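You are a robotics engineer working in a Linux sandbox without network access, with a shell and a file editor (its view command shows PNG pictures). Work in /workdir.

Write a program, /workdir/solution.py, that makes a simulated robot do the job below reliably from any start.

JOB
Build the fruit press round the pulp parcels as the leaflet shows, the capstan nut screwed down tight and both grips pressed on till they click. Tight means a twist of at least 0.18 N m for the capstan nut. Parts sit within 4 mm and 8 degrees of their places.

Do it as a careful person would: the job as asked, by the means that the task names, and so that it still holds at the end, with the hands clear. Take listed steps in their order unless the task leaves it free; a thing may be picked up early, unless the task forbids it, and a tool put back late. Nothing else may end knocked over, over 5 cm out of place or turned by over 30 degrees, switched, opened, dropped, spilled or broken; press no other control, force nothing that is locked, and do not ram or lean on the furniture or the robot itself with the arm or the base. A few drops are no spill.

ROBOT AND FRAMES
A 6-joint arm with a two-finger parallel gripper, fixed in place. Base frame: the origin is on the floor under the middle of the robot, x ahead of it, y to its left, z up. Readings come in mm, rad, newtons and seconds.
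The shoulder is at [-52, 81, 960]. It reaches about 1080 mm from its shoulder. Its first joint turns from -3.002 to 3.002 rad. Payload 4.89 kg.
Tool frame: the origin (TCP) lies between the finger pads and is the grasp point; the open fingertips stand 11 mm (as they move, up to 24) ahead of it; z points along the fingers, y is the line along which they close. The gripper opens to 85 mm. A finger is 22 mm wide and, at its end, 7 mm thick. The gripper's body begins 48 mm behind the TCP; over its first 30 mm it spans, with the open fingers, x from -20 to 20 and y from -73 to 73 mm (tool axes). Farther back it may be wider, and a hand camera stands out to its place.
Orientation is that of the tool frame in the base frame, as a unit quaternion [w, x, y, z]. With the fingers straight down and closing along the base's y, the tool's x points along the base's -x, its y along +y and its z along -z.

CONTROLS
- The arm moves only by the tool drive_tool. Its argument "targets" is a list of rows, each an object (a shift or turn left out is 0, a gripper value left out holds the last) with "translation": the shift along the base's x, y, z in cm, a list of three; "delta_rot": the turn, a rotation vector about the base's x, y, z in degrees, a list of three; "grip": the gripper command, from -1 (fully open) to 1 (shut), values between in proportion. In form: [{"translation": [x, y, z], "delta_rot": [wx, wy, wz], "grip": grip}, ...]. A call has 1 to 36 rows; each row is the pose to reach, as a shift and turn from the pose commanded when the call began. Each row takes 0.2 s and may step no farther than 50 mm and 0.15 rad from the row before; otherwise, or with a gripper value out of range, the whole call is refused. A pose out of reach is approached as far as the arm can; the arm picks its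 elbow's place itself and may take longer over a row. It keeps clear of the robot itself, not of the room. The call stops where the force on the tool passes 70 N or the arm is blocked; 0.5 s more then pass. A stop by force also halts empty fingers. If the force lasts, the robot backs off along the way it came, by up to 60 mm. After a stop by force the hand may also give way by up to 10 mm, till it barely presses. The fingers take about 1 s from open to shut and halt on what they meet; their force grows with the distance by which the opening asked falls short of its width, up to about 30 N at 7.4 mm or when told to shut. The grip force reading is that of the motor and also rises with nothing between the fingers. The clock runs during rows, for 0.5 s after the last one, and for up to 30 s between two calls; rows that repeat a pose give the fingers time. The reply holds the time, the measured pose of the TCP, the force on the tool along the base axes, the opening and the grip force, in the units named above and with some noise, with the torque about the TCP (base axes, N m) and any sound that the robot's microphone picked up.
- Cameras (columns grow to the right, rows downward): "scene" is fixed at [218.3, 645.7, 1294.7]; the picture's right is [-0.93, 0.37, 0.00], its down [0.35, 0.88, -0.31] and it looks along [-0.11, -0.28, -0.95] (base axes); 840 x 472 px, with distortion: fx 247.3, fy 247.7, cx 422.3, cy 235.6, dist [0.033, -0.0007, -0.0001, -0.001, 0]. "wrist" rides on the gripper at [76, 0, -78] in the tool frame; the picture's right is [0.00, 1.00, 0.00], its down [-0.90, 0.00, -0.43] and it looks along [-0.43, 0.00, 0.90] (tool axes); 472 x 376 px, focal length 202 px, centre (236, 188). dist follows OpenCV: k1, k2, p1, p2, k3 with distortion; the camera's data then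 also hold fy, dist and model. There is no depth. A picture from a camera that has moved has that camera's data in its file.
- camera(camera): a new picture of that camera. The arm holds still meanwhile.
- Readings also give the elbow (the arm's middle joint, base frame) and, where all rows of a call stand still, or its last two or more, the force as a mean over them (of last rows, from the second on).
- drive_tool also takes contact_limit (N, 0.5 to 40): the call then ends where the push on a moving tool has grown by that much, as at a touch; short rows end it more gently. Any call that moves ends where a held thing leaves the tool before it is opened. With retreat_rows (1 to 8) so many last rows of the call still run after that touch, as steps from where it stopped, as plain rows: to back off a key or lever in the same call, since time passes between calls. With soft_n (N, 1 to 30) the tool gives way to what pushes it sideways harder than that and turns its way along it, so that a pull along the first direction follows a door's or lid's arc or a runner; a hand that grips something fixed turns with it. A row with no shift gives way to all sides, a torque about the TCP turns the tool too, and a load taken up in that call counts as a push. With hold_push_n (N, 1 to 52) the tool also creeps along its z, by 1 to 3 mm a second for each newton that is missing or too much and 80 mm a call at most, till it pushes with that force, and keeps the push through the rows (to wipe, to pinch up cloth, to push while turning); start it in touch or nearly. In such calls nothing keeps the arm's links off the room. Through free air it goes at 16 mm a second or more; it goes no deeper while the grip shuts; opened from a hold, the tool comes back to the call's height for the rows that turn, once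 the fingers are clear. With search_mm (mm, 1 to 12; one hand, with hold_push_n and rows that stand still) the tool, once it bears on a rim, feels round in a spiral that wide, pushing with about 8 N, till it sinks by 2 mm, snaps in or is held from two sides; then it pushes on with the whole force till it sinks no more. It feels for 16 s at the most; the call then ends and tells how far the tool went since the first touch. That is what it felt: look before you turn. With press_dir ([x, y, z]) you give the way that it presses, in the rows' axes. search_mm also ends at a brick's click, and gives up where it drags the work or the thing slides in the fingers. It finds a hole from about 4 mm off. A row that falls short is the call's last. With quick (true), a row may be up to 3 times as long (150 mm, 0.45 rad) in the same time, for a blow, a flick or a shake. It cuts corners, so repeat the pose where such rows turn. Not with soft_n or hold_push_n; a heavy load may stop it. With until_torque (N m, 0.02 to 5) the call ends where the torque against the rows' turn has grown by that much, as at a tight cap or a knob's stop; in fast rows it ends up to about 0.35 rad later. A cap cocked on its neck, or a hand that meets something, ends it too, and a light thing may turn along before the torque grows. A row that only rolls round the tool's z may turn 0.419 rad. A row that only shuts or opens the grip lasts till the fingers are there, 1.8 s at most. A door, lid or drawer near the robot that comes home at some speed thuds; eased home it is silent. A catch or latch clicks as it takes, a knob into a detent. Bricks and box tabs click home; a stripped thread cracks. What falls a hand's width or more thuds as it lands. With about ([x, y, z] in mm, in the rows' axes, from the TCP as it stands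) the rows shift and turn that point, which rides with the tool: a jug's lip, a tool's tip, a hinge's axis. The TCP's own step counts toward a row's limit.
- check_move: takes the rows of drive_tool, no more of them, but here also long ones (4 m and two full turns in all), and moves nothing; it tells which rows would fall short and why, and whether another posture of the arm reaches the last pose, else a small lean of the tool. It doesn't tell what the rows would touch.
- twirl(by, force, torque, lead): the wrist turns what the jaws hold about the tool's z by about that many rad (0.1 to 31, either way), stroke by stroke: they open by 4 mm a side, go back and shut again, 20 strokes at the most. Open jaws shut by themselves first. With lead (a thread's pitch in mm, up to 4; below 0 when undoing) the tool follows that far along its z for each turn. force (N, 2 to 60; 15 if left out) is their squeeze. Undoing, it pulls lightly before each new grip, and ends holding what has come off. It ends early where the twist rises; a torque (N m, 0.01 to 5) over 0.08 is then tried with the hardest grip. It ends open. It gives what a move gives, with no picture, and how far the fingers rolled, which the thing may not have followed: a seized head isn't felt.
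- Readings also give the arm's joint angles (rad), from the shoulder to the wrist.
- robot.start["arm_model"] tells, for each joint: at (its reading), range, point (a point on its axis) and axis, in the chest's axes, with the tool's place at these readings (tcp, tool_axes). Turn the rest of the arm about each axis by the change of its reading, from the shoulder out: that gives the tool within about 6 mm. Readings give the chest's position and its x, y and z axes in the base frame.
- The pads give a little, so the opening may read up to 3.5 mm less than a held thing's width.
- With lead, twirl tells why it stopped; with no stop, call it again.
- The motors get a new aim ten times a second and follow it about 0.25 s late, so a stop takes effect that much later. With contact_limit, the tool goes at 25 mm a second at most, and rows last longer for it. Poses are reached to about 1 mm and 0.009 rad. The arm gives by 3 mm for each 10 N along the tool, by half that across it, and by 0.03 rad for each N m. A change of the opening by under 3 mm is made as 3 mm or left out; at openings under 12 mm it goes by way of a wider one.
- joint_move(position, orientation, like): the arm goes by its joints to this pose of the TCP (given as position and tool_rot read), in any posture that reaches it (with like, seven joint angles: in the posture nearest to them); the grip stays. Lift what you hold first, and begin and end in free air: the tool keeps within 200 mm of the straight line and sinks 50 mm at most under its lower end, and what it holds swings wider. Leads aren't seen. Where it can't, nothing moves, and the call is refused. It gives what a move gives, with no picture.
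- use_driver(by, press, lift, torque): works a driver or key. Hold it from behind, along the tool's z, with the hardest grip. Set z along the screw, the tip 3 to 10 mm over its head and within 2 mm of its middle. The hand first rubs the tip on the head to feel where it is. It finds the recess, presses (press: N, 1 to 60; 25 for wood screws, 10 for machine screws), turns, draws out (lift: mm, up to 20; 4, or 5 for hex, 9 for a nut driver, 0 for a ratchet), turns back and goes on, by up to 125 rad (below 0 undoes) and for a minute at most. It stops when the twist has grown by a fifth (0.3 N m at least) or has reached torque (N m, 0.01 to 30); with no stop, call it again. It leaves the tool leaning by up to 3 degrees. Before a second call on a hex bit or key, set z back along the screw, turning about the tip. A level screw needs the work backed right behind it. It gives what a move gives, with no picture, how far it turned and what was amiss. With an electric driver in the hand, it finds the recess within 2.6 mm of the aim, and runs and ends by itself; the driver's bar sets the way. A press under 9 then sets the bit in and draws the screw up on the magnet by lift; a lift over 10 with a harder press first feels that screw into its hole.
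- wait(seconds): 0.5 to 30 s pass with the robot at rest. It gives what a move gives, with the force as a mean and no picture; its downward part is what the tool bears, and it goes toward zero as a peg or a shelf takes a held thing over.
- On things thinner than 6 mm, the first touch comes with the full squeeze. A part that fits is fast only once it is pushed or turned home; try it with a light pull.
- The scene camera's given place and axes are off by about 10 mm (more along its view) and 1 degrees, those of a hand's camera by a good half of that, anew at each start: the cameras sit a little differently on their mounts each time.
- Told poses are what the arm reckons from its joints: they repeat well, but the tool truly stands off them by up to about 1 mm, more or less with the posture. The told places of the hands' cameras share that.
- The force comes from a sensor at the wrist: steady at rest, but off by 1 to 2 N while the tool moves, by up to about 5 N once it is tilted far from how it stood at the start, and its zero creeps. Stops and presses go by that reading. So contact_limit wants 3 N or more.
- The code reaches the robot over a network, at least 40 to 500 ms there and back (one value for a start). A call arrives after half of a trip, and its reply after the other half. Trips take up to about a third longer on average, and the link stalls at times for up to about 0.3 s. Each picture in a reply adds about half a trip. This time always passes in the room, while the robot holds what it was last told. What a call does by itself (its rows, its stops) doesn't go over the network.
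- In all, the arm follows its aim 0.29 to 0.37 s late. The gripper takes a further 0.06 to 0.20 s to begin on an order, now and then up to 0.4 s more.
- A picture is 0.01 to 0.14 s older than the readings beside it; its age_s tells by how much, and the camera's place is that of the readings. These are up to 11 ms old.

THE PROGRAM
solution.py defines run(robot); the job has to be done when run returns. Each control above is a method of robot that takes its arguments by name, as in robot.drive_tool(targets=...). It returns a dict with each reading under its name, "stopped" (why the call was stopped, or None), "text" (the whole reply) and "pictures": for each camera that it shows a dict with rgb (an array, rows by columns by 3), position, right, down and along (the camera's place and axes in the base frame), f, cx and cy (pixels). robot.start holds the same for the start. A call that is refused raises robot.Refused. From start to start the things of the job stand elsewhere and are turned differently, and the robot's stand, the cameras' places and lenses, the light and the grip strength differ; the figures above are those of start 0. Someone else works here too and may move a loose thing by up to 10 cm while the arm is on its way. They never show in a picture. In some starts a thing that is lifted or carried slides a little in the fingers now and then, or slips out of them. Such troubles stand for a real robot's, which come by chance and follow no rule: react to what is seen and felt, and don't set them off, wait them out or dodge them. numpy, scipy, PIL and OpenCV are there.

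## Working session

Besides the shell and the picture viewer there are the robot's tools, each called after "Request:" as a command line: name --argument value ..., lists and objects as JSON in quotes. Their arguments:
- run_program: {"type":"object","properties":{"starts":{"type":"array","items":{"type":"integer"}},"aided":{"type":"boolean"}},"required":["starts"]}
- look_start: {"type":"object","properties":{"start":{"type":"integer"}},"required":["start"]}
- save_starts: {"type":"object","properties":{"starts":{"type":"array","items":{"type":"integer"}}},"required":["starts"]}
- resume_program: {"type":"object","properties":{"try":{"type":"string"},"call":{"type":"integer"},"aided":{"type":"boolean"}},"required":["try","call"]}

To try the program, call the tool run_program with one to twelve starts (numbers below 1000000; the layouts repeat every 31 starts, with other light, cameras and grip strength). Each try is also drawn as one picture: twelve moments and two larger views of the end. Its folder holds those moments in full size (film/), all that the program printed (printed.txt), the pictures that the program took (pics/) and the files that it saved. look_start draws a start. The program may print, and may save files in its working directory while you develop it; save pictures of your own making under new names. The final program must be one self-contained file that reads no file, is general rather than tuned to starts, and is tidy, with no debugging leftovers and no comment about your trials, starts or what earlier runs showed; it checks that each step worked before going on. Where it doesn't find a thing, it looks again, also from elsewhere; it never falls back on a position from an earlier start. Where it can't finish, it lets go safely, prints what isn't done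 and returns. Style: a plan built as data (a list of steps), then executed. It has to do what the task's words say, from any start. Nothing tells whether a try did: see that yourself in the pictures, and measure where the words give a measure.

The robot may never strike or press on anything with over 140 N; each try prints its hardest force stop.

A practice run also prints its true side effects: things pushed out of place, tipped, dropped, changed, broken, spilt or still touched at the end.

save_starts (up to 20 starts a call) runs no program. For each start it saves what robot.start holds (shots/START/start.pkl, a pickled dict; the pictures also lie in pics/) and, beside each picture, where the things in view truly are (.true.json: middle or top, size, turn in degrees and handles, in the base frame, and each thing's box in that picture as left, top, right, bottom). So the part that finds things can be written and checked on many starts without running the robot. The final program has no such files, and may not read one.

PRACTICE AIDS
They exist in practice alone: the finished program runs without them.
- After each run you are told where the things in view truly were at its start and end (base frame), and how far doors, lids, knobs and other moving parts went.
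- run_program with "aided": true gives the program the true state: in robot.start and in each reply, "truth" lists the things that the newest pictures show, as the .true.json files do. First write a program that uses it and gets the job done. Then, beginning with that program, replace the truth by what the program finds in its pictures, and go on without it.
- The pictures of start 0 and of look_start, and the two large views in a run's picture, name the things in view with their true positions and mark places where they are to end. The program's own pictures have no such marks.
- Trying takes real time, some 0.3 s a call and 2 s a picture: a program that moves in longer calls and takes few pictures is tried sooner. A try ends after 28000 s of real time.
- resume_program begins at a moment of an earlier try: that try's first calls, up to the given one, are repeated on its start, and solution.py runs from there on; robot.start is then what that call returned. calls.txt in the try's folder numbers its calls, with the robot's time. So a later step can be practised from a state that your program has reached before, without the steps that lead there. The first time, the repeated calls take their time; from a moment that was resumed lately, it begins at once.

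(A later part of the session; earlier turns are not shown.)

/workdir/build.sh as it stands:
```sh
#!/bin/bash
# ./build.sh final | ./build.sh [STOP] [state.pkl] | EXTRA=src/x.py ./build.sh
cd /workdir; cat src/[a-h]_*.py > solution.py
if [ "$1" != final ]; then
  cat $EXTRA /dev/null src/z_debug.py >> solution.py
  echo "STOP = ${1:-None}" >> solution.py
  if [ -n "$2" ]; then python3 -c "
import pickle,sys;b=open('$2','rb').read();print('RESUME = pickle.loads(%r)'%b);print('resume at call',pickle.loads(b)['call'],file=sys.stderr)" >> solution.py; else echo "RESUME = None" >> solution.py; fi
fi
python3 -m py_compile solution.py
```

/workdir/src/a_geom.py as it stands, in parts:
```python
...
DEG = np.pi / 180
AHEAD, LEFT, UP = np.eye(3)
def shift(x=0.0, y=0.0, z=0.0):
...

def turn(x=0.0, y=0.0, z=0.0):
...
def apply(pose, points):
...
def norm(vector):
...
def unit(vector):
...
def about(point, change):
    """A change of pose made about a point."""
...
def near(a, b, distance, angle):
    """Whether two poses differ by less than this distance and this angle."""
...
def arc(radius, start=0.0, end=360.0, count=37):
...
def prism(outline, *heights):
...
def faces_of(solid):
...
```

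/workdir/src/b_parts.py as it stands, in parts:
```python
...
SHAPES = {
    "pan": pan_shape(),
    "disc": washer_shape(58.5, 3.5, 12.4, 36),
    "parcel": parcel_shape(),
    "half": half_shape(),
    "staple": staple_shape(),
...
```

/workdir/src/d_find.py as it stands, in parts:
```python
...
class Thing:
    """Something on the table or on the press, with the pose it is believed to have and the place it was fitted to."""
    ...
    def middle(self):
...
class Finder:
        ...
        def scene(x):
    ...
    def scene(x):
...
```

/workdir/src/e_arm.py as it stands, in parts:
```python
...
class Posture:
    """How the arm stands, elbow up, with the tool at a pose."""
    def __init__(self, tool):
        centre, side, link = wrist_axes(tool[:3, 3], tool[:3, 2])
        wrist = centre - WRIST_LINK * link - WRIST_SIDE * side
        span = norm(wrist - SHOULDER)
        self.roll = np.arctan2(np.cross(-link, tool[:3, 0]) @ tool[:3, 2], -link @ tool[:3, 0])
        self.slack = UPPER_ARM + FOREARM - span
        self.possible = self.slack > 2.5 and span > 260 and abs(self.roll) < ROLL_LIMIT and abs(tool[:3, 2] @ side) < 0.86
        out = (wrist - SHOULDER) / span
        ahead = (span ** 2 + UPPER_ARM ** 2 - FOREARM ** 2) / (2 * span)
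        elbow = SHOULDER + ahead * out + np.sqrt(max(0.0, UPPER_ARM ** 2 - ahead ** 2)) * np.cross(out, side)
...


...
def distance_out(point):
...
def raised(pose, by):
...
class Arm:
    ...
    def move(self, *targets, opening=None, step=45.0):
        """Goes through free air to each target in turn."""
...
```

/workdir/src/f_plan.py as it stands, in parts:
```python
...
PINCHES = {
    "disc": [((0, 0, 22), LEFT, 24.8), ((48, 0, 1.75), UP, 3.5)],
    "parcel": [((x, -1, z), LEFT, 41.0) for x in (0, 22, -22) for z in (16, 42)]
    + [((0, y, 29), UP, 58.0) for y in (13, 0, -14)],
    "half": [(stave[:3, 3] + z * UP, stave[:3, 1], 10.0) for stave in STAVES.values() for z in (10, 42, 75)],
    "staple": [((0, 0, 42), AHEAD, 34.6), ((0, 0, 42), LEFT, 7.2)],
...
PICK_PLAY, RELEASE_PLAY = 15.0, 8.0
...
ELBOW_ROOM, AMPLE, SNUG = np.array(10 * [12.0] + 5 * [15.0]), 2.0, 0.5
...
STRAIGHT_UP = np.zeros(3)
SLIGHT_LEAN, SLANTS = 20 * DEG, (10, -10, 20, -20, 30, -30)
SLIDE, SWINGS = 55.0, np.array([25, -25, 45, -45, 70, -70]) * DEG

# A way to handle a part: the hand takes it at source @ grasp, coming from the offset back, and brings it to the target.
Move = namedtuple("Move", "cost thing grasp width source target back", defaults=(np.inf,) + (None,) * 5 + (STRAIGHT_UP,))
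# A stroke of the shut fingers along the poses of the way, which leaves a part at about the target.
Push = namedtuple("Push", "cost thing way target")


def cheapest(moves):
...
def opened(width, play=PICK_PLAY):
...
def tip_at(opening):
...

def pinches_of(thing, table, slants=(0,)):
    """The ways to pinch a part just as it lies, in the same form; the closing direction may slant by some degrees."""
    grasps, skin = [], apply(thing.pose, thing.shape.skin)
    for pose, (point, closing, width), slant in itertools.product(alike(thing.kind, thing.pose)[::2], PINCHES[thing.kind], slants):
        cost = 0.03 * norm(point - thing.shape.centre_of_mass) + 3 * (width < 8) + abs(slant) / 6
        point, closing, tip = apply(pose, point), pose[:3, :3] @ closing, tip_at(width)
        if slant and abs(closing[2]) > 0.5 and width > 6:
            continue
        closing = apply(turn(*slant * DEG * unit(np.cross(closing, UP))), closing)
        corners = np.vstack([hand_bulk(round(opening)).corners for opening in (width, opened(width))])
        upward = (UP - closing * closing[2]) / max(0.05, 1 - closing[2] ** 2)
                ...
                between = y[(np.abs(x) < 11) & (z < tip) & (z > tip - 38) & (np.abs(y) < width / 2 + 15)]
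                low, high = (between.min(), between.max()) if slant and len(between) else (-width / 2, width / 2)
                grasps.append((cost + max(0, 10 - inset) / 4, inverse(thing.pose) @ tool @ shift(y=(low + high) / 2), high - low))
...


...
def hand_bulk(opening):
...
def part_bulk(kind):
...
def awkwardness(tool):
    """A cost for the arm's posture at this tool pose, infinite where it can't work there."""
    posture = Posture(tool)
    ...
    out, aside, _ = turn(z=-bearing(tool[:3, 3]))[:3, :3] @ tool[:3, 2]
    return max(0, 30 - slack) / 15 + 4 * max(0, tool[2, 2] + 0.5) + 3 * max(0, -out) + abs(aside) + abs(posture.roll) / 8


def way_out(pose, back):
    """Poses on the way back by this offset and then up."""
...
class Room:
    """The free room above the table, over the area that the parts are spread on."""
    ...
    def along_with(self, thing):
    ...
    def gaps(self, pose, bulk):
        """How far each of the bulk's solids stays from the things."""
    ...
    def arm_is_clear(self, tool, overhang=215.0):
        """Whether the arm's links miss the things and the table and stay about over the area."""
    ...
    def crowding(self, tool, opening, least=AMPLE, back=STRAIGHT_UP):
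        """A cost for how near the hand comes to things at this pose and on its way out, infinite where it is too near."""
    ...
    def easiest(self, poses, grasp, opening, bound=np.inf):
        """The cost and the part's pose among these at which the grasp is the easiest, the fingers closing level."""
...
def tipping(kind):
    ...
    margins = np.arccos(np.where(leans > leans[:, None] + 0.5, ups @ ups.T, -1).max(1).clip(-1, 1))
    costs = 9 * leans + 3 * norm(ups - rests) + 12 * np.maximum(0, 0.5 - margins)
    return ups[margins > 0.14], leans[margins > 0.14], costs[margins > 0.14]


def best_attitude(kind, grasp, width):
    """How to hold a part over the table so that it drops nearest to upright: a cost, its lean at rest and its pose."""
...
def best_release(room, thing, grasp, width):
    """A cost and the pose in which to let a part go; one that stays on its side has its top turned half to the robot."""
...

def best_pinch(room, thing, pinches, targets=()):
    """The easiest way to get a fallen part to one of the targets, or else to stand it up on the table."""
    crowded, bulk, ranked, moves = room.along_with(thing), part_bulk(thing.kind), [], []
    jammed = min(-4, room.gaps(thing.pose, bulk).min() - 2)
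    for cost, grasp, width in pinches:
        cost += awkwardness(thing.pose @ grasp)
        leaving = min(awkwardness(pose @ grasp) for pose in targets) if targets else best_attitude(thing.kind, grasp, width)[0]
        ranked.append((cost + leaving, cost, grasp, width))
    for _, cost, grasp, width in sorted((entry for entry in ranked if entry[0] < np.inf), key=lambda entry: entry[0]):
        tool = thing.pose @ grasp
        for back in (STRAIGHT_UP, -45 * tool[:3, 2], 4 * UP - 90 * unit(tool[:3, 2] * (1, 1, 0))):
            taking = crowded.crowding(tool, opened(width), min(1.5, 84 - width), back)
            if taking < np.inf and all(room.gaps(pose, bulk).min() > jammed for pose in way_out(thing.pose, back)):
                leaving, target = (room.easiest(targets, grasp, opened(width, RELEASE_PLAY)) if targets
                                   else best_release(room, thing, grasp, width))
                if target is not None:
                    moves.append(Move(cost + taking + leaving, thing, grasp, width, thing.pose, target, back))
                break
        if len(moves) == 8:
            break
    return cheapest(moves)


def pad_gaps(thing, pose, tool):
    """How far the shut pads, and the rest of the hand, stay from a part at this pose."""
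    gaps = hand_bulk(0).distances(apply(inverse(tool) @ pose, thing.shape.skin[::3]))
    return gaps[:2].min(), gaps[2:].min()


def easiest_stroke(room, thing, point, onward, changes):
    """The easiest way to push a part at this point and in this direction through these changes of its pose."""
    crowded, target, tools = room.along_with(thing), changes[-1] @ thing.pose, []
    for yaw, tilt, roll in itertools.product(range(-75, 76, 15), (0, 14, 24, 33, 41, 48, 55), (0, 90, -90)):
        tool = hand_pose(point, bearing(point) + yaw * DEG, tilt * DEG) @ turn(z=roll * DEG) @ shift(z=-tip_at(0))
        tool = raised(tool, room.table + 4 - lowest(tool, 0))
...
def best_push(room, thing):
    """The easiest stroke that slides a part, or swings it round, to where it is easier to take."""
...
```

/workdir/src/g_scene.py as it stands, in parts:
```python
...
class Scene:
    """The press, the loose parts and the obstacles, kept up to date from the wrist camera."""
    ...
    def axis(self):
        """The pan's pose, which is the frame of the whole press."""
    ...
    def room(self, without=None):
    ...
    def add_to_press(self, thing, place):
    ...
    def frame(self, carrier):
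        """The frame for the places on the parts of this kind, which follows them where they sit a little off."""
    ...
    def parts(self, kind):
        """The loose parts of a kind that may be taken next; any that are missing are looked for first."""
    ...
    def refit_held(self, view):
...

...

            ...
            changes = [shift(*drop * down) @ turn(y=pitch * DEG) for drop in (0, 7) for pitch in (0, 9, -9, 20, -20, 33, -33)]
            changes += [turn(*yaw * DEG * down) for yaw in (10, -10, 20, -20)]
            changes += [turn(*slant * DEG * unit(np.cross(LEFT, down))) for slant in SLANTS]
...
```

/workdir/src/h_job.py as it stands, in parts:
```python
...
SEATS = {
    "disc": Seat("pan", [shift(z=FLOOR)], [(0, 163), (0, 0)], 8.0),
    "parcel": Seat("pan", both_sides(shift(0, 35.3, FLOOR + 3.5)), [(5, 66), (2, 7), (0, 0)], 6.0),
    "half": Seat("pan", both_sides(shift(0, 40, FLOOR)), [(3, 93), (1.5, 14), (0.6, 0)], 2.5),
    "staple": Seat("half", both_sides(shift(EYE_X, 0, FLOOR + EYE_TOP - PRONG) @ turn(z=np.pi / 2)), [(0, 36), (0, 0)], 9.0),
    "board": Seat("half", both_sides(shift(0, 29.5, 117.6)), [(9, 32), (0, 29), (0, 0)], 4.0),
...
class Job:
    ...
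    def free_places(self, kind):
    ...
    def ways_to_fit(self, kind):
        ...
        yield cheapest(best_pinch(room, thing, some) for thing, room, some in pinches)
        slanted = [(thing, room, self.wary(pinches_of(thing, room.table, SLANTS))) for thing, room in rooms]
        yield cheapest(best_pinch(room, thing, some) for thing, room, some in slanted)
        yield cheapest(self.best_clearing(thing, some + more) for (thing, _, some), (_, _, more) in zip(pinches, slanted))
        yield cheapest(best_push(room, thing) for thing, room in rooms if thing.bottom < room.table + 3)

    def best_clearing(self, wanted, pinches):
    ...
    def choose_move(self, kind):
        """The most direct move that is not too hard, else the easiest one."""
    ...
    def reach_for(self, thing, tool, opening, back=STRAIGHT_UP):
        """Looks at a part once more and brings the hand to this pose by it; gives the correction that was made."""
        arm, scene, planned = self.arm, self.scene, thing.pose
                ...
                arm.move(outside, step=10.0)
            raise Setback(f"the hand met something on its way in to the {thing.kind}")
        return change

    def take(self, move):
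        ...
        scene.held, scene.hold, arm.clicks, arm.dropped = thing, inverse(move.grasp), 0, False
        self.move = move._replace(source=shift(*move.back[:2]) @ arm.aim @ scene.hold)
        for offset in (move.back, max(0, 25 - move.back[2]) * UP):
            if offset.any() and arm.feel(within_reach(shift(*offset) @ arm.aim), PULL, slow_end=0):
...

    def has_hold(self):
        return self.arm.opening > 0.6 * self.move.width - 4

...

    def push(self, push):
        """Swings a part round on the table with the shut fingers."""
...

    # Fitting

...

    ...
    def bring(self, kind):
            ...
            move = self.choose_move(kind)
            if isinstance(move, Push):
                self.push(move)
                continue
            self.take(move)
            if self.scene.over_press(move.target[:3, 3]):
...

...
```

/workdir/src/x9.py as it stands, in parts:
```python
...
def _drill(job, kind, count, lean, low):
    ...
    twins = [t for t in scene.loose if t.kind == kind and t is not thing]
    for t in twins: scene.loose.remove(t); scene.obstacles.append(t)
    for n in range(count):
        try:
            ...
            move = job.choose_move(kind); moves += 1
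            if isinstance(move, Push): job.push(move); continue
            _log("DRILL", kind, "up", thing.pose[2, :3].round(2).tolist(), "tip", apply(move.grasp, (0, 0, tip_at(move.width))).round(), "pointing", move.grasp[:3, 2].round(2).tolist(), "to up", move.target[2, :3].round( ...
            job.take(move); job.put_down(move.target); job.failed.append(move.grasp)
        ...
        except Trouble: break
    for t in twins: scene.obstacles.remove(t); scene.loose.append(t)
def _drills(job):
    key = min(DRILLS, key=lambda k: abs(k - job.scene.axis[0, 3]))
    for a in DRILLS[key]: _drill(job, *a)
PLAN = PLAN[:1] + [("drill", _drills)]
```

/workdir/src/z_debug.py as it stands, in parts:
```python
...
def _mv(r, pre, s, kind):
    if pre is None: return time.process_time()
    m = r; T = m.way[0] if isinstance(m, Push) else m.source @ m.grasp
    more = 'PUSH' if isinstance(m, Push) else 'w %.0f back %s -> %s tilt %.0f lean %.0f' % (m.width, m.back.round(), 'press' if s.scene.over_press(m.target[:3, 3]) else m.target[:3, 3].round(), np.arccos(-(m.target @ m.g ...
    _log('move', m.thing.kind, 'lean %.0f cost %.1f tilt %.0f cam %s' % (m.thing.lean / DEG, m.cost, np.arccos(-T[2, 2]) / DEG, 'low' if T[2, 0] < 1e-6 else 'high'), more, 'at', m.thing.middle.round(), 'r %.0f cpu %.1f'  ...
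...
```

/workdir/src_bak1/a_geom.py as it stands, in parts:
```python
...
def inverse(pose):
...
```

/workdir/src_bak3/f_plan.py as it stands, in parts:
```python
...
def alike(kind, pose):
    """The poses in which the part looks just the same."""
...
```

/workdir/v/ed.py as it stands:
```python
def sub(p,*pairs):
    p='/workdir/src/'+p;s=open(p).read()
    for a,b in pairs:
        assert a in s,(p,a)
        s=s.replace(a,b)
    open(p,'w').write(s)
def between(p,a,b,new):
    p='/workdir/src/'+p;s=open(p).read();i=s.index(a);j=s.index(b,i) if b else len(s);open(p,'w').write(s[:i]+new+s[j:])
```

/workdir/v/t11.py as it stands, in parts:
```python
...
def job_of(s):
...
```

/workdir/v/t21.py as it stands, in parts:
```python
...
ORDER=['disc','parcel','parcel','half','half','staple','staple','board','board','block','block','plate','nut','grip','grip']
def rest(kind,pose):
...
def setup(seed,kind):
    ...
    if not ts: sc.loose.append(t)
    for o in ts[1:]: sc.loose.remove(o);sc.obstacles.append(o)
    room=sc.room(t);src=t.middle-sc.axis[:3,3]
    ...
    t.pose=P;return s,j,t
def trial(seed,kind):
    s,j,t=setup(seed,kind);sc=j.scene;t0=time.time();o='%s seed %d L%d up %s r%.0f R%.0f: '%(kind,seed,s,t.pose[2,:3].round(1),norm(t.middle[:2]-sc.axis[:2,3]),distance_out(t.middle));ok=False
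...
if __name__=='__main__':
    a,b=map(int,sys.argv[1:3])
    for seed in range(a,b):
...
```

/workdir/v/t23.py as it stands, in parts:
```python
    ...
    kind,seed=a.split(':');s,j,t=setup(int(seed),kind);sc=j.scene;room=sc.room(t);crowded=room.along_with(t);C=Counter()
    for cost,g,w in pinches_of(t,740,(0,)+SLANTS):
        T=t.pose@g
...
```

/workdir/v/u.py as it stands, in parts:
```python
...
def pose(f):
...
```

```bash
cd /workdir/v; pkill -f t21.py; cat > e.py <<'E'
from ed import *
sub('f_plan.py',('''SLIGHT_LEAN, SLANTS = 20 * DEG, (10, -10, 20, -20, 30, -30)
''','''SLIGHT_LEAN, SLANTS, SWIVELS = 20 * DEG, (10, -10, 20, -20, 30, -30), (15, -15, 30, -30, 45, -45)
SKEWS = [(slant, 0) for slant in SLANTS] + [(0, swivel) for swivel in SWIVELS]
'''),
('''def pinches_of(thing, table, slants=(0,)):
    """The ways to pinch a part just as it lies, in the same form; the closing direction may slant by some degrees."""
''','''def pinches_of(thing, table, skews=((0, 0),)):
    """The ways to pinch a part just as it lies, in the same form; skews slant and swivel the closing direction."""
'''),
('''    for pose, (point, closing, width), slant in itertools.product(alike(thing.kind, thing.pose)[::2], PINCHES[thing.kind], slants):
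        cost = 0.03 * norm(point - thing.shape.centre_of_mass) + 3 * (width < 8) + abs(slant) / 6
''','''    for pose, pinch, (slant, swivel) in itertools.product(alike(thing.kind, thing.pose)[::2], PINCHES[thing.kind], skews):
        point, closing, width = pinch
        cost = 0.03 * norm(point - thing.shape.centre_of_mass) + 3 * (width < 8) + abs(slant + swivel) / 6
'''),
('''        if slant and abs(closing[2]) > 0.5 and width > 6:
            continue
        closing = apply(turn(*slant * DEG * unit(np.cross(closing, UP))), closing)
''','''        if abs(closing[2]) > 0.7 and (swivel or (slant and width > 6)):
            continue
        closing = apply(turn(z=swivel * DEG) @ turn(*slant * DEG * unit(np.cross(closing, UP) + (1e-6, 0, 0))), closing)
'''),
('if slant and len(between) else','if (slant or swivel) and len(between) else'))
sub('g_scene.py',('for yaw in (10, -10, 20, -20)]','for yaw in SWIVELS]'))
sub('h_job.py',('0.6 * self.move.width - 4','0.4 * self.move.width - 2'),('room.table, SLANTS)','room.table, SKEWS)'),('slanted','skewed'))
E
python3 e.py; sed -i 's/^def trial/if os.environ.get("NOPUSH"): import env;env.best_push=lambda *a:Move();Job.ways_to_fit.__globals__["best_push"]=env.best_push\ndef trial/; s/^    a,b=map(int,sys.argv\[1:3\])/    if ":" in sys.argv[1]:\n        for x in sys.argv[1:]: trial(int(x.split(":")[1]),x.split(":")[0])\n        sys.exit()\n&/' t21.py; export OMP_NUM_THREADS=1 NOPUSH=1; (timeout 570 python3 t21.py board:1 board:2 board:3 board:5 parcel:3 > /tmp/a.txt 2>&1 &) ; timeout 560 python3 t21.py staple:1 staple:2 staple:7 staple:9 | cut -c1-150; sleep 60; cat /tmp/a.txt | cut -c1-150
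```

```text
ok   staple seed 1 L14 up [0. 1. 0.] r126 R797: bl w24 c16>0| w40 c37>90|in c10 10s
ok   staple seed 2 L25 up [0. 1. 0.] r135 R700: bo w16 c16>0| w35 c40>90|in c10 11s
ok   staple seed 7 L29 up [ 0. -1.  0.] r120 R656:  w40 c37>90|in c10 6s
ok   staple seed 9 L13 up [0. 1. 0.] r140 R659:  w37 c35>90|in c12 2s
FAIL board seed 1 L14 up [ 0.   0.8 -0.6] r139 R882: NOWAY 3s
ok   board seed 2 L25 up [ 0.   0.8 -0.6] r135 R661:  w14 c24>0|in c9 7s
ok   board seed 3 L25 up [ 0.   0.8 -0.6] r114 R682:  w19 c24>0|in c8 7s
FAIL board seed 5 L20 up [0. 0. 1.] r102 R792: NOWAY 43s
FAIL parcel seed 3 L25 up [-0.1 -1.   0. ] r136 R919: NOWAY 3s
```

```bash
cd /workdir/v; export OMP_NUM_THREADS=1; python3 t22.py board:1 board:5 parcel:3 && sed -i 's/(0,)+SLANTS/[(0,0)]+SKEWS/; /^s,j,t=setup(4/,$d' t23.py && python3 t23.py board:1 board:5 parcel:3
```

```text
board:1 Counter({'arm': 414, 'self': 79, 'press': 10, 'wayout': 4})
board:5 Counter({'self': 1704, 'press': 723, 'arm': 273})
parcel:3 Counter({'arm': 462, 'self': 85, 'press': 47, 'wayout': 12})
```

View /workdir/v/t.png

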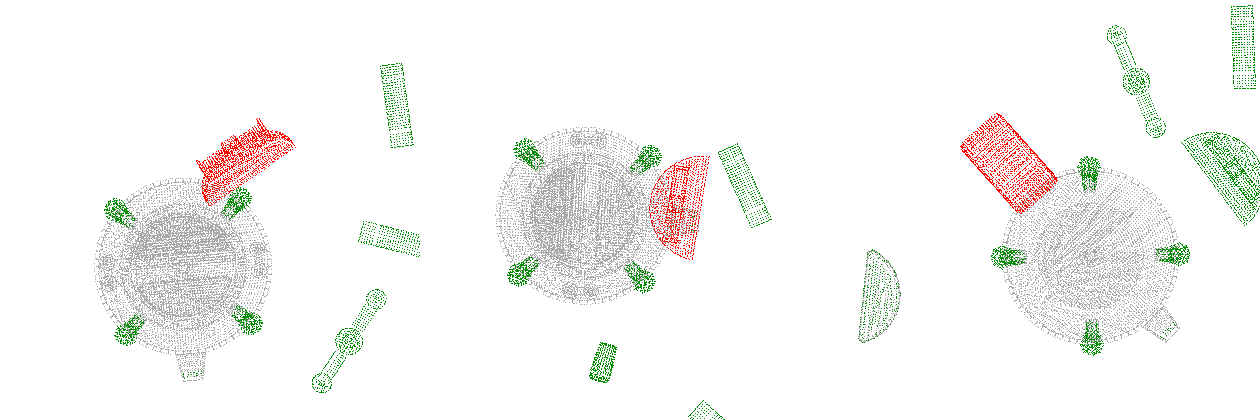

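```bash
cd /workdir/v; cat > e.py <<'E'
from ed import *
sub('f_plan.py',('''# A way to handle a part: the hand takes it at source @ grasp, coming from the offset back, and brings it to the target.
Move = namedtuple("Move", "cost thing grasp width source target back", defaults=(np.inf,) + (None,) * 5 + (STRAIGHT_UP,))
''','''# A way to handle a part: the hand comes from the offset back, takes it at source @ grasp, draws it free by the offset
# out and brings it to the target.
Move = namedtuple("Move", "cost thing grasp width source target back out",
                  defaults=(np.inf, *5 * [None], STRAIGHT_UP, STRAIGHT_UP))
'''))
between('f_plan.py','def best_pinch(','def pad_gaps','''def best_pinch(room, thing, pinches, targets=()):
    """The easiest way to get a fallen part to one of the targets, or else to stand it up on the table."""
    crowded, bulk, ranked, moves = room.along_with(thing), part_bulk(thing.kind), [], []
    jammed = min(-3, room.gaps(thing.pose, bulk).min() - 2)

    def comes_free(out):
        return all(room.gaps(pose, bulk).min() > jammed for pose in way_out(thing.pose, out))

    slides = [out for length in (35, 70) for out in prism(arc(length, 0, 330, 12), 4) if comes_free(out)]
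    for cost, grasp, width in pinches:
        cost += awkwardness(thing.pose @ grasp)
        leaving = min(awkwardness(pose @ grasp) for pose in targets) if targets else best_attitude(thing.kind, grasp, width)[0]
        ranked.append((cost + leaving, cost, grasp, width))
    for _, cost, grasp, width in sorted((entry for entry in ranked if entry[0] < np.inf), key=lambda entry: entry[0]):
        tool, least = thing.pose @ grasp, min(1.5, 84 - width)
        backs = (STRAIGHT_UP, -45 * tool[:3, 2], 4 * UP - 90 * unit(tool[:3, 2] * (1, 1, 0)))
        takings = ((crowded.crowding(tool, opened(width), least, back), back) for back in backs)
        taking, back = next((entry for entry in takings if entry[0] < np.inf), (np.inf, None))
        if back is None:
            continue
        outs = (out for out in slides if room.crowding(tool, width, least, out) < np.inf)
        out = back if comes_free(back) else next(outs, None)
        if out is None:
            continue
        leaving, target = (room.easiest(targets, grasp, opened(width, RELEASE_PLAY)) if targets
                           else best_release(room, thing, grasp, width))
        if target is not None:
            moves.append(Move(cost + taking + leaving, thing, grasp, width, thing.pose, target, back, out))
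        if len(moves) == 8:
            break
    return cheapest(moves)


''')
sub('h_job.py',('''        self.move = move._replace(source=shift(*move.back[:2]) @ arm.aim @ scene.hold)
        for offset in (move.back, max(0, 25 - move.back[2]) * UP):''','''        self.move = move._replace(source=shift(*move.out[:2]) @ arm.aim @ scene.hold)
        for offset in (move.out, max(0, 25 - move.out[2]) * UP):'''))
sub('z_debug.py',("'w %.0f back %s ->","'w %.0f back %s%s ->"),("m.back.round(), 'press'","m.back.round(), '' if m.out is m.back else ' out %s' % m.out.round(), 'press'"))
E
python3 e.py; export OMP_NUM_THREADS=1 NOPUSH=1; (timeout 3000 python3 t21.py 0 40 board parcel block > /tmp/a.txt 2>&1 &) ; (timeout 3000 python3 t21.py 0 40 staple nut grip half > /tmp/b.txt 2>&1 &) ; sleep 575; cat /tmp/a.txt /tmp/b.txt | wc -l; grep -hv "^ok" /tmp/a.txt /tmp/b.txt | cut -c1-170
```

```text
246
FAIL board seed 5 L20 up [0. 0. 1.] r102 R792: NOWAY 44s
FAIL board seed 16 L16 up [ 0.  0. -1.] r111 R619: NOWAY 61s
FAIL board seed 23 L1 up [ 0.   0.8 -0.6] r96 R692: NOWAY 23s
FAIL parcel seed 23 L1 up [-0.  1.  0.] r96 R760: NOWAY 15s
FAIL parcel seed 32 L27 up [-0.1 -1.   0. ] r93 R744: NOWAY 29s
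FAIL parcel seed 36 L11 up [-0.  1.  0.] r119 R849: NOWAY 9s
FAIL board seed 38 L7 up [ 0.   0.8 -0.6] r258 R482: NOWAY 6s
FAIL staple seed 20 L27 up [0. 1. 0.] r96 R756: NOWAY 9s
FAIL staple seed 21 L9 up [ 1. -0.  0.] r154 R620:  w7 c27>90| w7 c26>90| w7 c26>90| w7 c26>90| w7 c27>90| w7 c27>90| w7 c27>90| w7 c27>90| 5s
FAIL staple seed 23 L1 up [0. 1. 0.] r96 R687: NOWAY 10s
FAIL staple seed 24 L11 up [ 1. -0.  0.] r218 R750:  w7 c27>90| w7 c26>90| w7 c26>90| w7 c26>90| w7 c26>90| w7 c27>90| w7 c27>90| w7 c27>90| 4s
FAIL staple seed 30 L3 up [ 0. -1.  0.] r90 R794: NOWAY 10s
```

```bash
cd /workdir/v; grep -hv "^ok" /tmp/a.txt /tmp/b.txt | wc -l; cat /tmp/a.txt /tmp/b.txt | wc -l; pkill -f t21.py; cat > e.py <<'E'
from ed import *
sub('f_plan.py',('''    costs = 9 * leans + 3 * norm(ups - rests) + 12 * np.maximum(0, 0.5 - margins)
''','''    heights = ((SHAPES[kind].centre_of_mass - SHAPES[kind].hull) @ rests.T).max(0)
    costs = leans * (9 + 0.25 * (heights - heights.min())) + 3 * norm(ups - rests) + 12 * np.maximum(0, 0.5 - margins)
'''))
E
python3 e.py; export OMP_NUM_THREADS=1; (timeout 560 python3 t21.py board:5 board:16 board:23 board:38 parcel:23 > /tmp/a.txt 2>&1 &) ; python3 t23.py board:38; timeout 520 python3 t21.py staple:21 staple:24 staple:20 staple:23 staple:30 parcel:32 parcel:36 | cut -c1-170; cat /tmp/a.txt | cut -c1-170;  python3 t22.py board:38 board:16 board:23 parcel:23 parcel:32 staple:20
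```

```text
12
247
board:38 Counter({'self': 1012, 'others': 161, 'arm': 144})
FAIL staple seed 21 L9 up [ 1. -0.  0.] r154 R620:  w7 c31>90| w35 c25>90| w35 c25>90| w35 c25>90| w35 c25>90| w35 c25>90| w35 c26>90| w35 c26>90| 4s
ok   staple seed 24 L11 up [ 1. -0.  0.] r218 R750:  w7 c31>90|in c10 1s
FAIL staple seed 20 L27 up [0. 1. 0.] r96 R756: push c54|NOWAY 96s
FAIL staple seed 23 L1 up [0. 1. 0.] r96 R687: push c47|push c47|push c54|NOWAY 159s
FAIL staple seed 30 L3 up [ 0. -1.  0.] r90 R794: push c51|NOWAY 94s
FAIL board seed 5 L20 up [0. 0. 1.] r102 R792: push c52|push c61|push c68|NOWAY 361s
ok   board seed 16 L16 up [ 0.  0. -1.] r111 R619: push c49| w56 c20>0|in c10 92s
```

View /workdir/v/t.png

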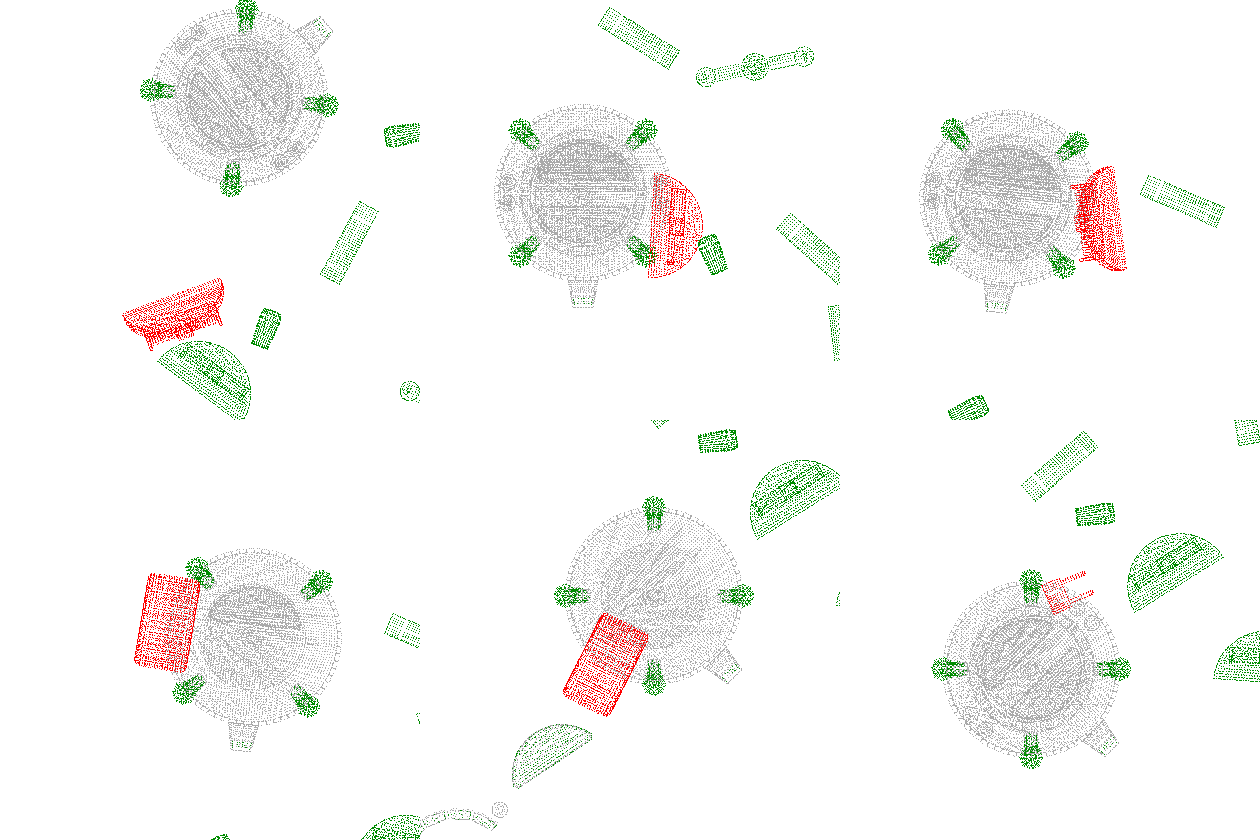

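```bash
cd /workdir/v; pkill -f t21.py; cp -r ../src ../src_bak5; cat > e.py <<'E'
from ed import *
between('f_plan.py','\n\ndef pad_gaps',None,'')
sub('f_plan.py',('''SLIDE, SWINGS = 55.0, np.array([25, -25, 45, -45, 70, -70]) * DEG
''',''),('''# A stroke of the shut fingers along the poses of the way, which leaves a part at about the target.
Push = namedtuple("Push", "cost thing way target")
''',''))
between('h_job.py','    def push(self, push):','    # Fitting','')
sub('h_job.py',('''        yield cheapest(best_push(room, thing) for thing, room in rooms if thing.bottom < room.table + 3)
''',''),('''            if isinstance(move, Push):
                self.push(move)
                continue
''',''),('''; gives the correction that was made."""''','''."""'''),('''its way in to the {thing.kind}")
        return change
''','''its way in to the {thing.kind}")
'''))
sub('z_debug.py',("m.way[0] if isinstance(m, Push) else ",""),("'PUSH' if isinstance(m, Push) else ",""))
sub('x9.py',("            if isinstance(move, Push): job.push(move); continue\n",""),("def _drills(job):\n","def _drills(job):\n    job.free_places = lambda kind: [job.scene.axis @ p for p in SEATS[kind].places]\n"),("    for t in twins: scene.loose.remove(t); scene.obstacles.append(t)\n","    parts = Scene.parts; scene.parts = lambda k: [t for t in parts(scene, k) if t not in twins]\n"),("    for t in twins: scene.obstacles.remove(t); scene.loose.append(t)\n",""))
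E
python3 e.py; grep -n "Push\|NOPUSH" *.py | cut -c1-140; sed -i '/NOPUSH/d; /isinstance(m,Push)/d' t21.py; sed -i "s/    for o in ts\[1:\]: sc.loose.remove(o);sc.obstacles.append(o)/    sc.parts=lambda k:[t]/" t21.py; cat > p.py <<'E'
from t21 import *
s,j,t=setup(21,'staple');room=j.scene.room(t)
for k in range(3):
    m=j.choose_move('staple');t.pose=rest('staple',m.target);j.failed.append(m.grasp);print(t.middle.round(),t.pose[:3,2].round(1),j.scene.axis[:3,3].round())
    targets=[p for pl in j.free_places('staple') for p in alike('staple',pl)];print([p[:3,3].round() for p in targets]);crowded=room.along_with(t)
    for cost,g,w in pinches_of(t,room.table):
        T=t.pose@g
        if g[2,2]<-.6 and k==2: print('  ',g[:3,2].round(2),'camx',g[:3,0].round(1),'awk %.1f'%awkwardness(T),'crowd %.1f'%crowded.crowding(T,opened(w),1.5),['%.1f/%.1f'%(awkwardness(p@g),room.crowding(p@g,opened(w,8),SNUG)) for p in targets])
E
OMP_NUM_THREADS=1 python3 p.py
```

```text
e.py:5:Push = namedtuple("Push", "cost thing way target")
e.py:9:''',''),('''            if isinstance(move, Push):
e.py:16:sub('z_debug.py',("m.way[0] if isinstance(m, Push) else ",""),("'PUSH' if isinstance(m, Push) else ",""))
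e.py:17:sub('x9.py',("            if isinstance(move, Push): job.push(move); continue\n",""),("def _drills(job):\n","def _drills(job):\n    
t11.py:24:            if isinstance(m,Push): o+=f'(PUSH r{distance_out(t.middle):.0f} c{m.cost:.0f})';t.pose=m.target;continue
t17.py:10:    T=m.way[0] if isinstance(m,Push) else m.source@m.grasp
t21.py:26:if os.environ.get("NOPUSH"): import env;env.best_push=lambda *a:Move();Job.ways_to_fit.__globals__["best_push"]=env.best_push
t21.py:32:        if isinstance(m,Push): o+='push c%.0f|'%m.cost;m.thing.pose=m.target;continue
[654. 300. 744.] [-0.9  0.3  0. ] [625.  30. 740.]
[array([541.,  27., 847.]), array([541.,  27., 847.])]
[654. 300. 744.] [-0.3 -0.9  0. ] [625.  30. 740.]
[array([541.,  27., 847.]), array([541.,  27., 847.])]
[622. 327. 744.] [-1.   0.2  0. ] [625.  30. 740.]
[array([541.,  27., 847.]), array([541.,  27., 847.])]
   [ 0.   -0.77 -0.64] camx [ 0.   0.6 -0.8] awk 0.8 crowd 1.0 ['inf/inf', 'inf/2.3']
   [ 0.   -0.77 -0.64] camx [ 0.   0.6 -0.8] awk 0.8 crowd 1.0 ['inf/inf', 'inf/4.3']
   [ 0.   -0.57 -0.82] camx [ 0.   0.8 -0.6] awk 0.9 crowd 1.0 ['inf/inf', 'inf/1.7']
   [-0.   -0.64 -0.77] camx [ 0.  -0.8  0.6] awk 0.6 crowd inf ['2.0/inf', 'inf/1.8']
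```

```bash
cd /workdir/v; sed -i '/isinstance(m,Push)/d' t11.py; cat > p.py <<'E'
from t21 import *
t=Thing('staple',rest('staple',shift(700,0,800)@turn(x=1.5)));G=[]
for yaw in range(0,360,30):
    t.pose=about(t.middle,turn(z=30*DEG))@t.pose
    for c,g,w in pinches_of(t,740):
        if not any(near(g,h,.5,.01) for _,h,_ in G) and Room(740,faces_of(arc(2000)),None,[t]).crowding(t.pose@g,opened(w),1.5)<np.inf: G.append((c,g,w))
print([(g[:3,2].round(2).tolist(),apply(g,(0,0,tip_at(w))).round().tolist(),g[2,0]>0) for c,g,w in G if g[2,2]<-.6])
for s in range(31):
    j=job_of(s);sc=j.scene
    for k in ORDER[:5]:
        ts=[t for t in sc.loose if t.kind==k];pl=j.free_places(k)[0];t=ts[0];t.pose=pl;sc.add_to_press(t,inverse(sc.frame(SEATS[k].carrier))@pl)
    room=sc.room();o=[]
    for pl in sorted(j.free_places('staple'),key=lambda p:distance_out(p[:3,3])):
        o.append([round(min(room.easiest([raised(p,up) for p in alike('staple',pl)],g,opened(w,8))[0] for c,g,w in G),1) for up in (0,7)])
    if max(o[0][0],o[1][0])>9: print(s,round(distance_out(sc.axis[:3,3])),np.array(o).tolist())
E
OMP_NUM_THREADS=1 python3 p.py
```

```text
[([-0.0, -0.71, -0.71], [-0.0, 6.0, 36.0], np.False_), ([-0.0, -0.5, -0.87], [-0.0, 8.0, 34.0], np.False_), ([0.0, -0.71, -0.71], [0.0, 6.0, 36.0], np.True_)]
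5 664 [[1.8, 0.1], [inf, 5.8]]
9 565 [[inf, inf], [4.5, 3.1]]
10 669 [[1.9, 0.2], [inf, 5.9]]
20 771 [[1.7, 0.1], [inf, 5.8]]
22 770 [[1.7, 0.1], [inf, 5.8]]
23 719 [[1.8, 0.1], [inf, 5.8]]
28 753 [[1.8, 0.1], [inf, 5.8]]
```

```bash
cd /workdir/v; sed -i 's/for s in range(31):/for s in (9,):/' p.py; cat >> p.py <<'E'
pl=min(j.free_places('staple'),key=lambda p:distance_out(p[:3,3]))
for p in alike('staple',pl):
    for c,g,w in G:
        if g[2,2]<-.6:
            T=p@g;P=Posture(T);print(T[:3,2].round(1),'camup',T[2,0]>0,'roll %.2f slack %.0f'%(P.roll,P.slack),P.possible,'arm',room.arm_is_clear(T),room.gaps(T,hand_bulk(43)).round(1)[:12])
E
OMP_NUM_THREADS=1 python3 p.py
```

```text
[([-0.0, -0.71, -0.71], [-0.0, 6.0, 36.0], np.False_), ([-0.0, -0.5, -0.87], [-0.0, 8.0, 34.0], np.False_), ([0.0, -0.71, -0.71], [0.0, 6.0, 36.0], np.True_)]
9 565 [[inf, inf], [4.5, 3.1]]
[-0.7 -0.  -0.7] camup False roll 3.01 slack 199 False arm True [ -1.1  -1.1  18.1  18.   -0.1  -0.1  18.1  18.   18.1  18.1 -13.6   4.3]
[-0.5 -0.  -0.9] camup False roll 2.97 slack 259 False arm True [-1.4 -1.4 24.  24.4  6.7  6.9 23.8 24.3 22.  22.  10.1  9.8]
[-0.7 -0.  -0.7] camup True roll -0.13 slack 199 True arm True [ -1.1  -1.1  18.   18.1  -0.1  -0.1  18.   18.1  18.1  18.1 -13.6   4.3]
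[ 0.7  0.  -0.7] camup False roll -0.33 slack 631 False arm True [  5.6   6.7  44.8  44.8  44.8  44.8  57.6  57.7 103.8 103.8  74.5 114.5]
[ 0.5  0.  -0.9] camup False roll -0.33 slack 569 False arm True [  6.3   6.7  45.4  45.6  45.4  45.6  58.3  58.5 104.7 104.8  75.6 115.6]
[ 0.7  0.  -0.7] camup True roll 2.81 slack 631 False arm True [  6.7   5.6  44.8  44.8  44.8  44.8  57.7  57.6 103.8 103.8  74.5 114.5]
```

```bash
cd /workdir/v; cat > e.py <<'E'
from ed import *
sub('e_arm.py',('span > 260','span > 235'))
sub('f_plan.py',('''    return max(0, 30 - slack) / 15 + 4''','''    stretch = max(0, 30 - slack, 2 * (posture.slack - 545)) / 15
    return stretch + 4'''))
E
python3 e.py; OMP_NUM_THREADS=1 python3 t21.py staple:21; cd ..; cat > src/xd.py <<'E'
DRILLS = {778: [("disc", 7, 130, 12), ("board", 8, 130, 12)], 715: [("plate", 9, 135, 12), ("half", 8, 100, 12)], 651: [("board", 9, 110, 12), ("disc", 7, 120, 12)],
          682: [("half", 9, 110, 12), ("plate", 9, 135, 12)], 624: [("grip", 7, 90, 12), ("half", 9, 135, 12)], 577: [("board", 9, 140, 12), ("nut", 8, 140, 12)]}
E
EXTRA="src/xd.py src/x9.py" ./build.sh; python3 -m pyflakes solution.py 2>&1 | head
```

```text
FAIL staple seed 21 L9 up [ 1. -0.  0.] r154 R620:  w7 c31>90| w35 c25>90| w35 c25>90| w35 c25>90| w35 c25>90| w35 c25>90| w35 c26>90| w35 c26>90| 4s
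python3.13: No module named pyflakes
```

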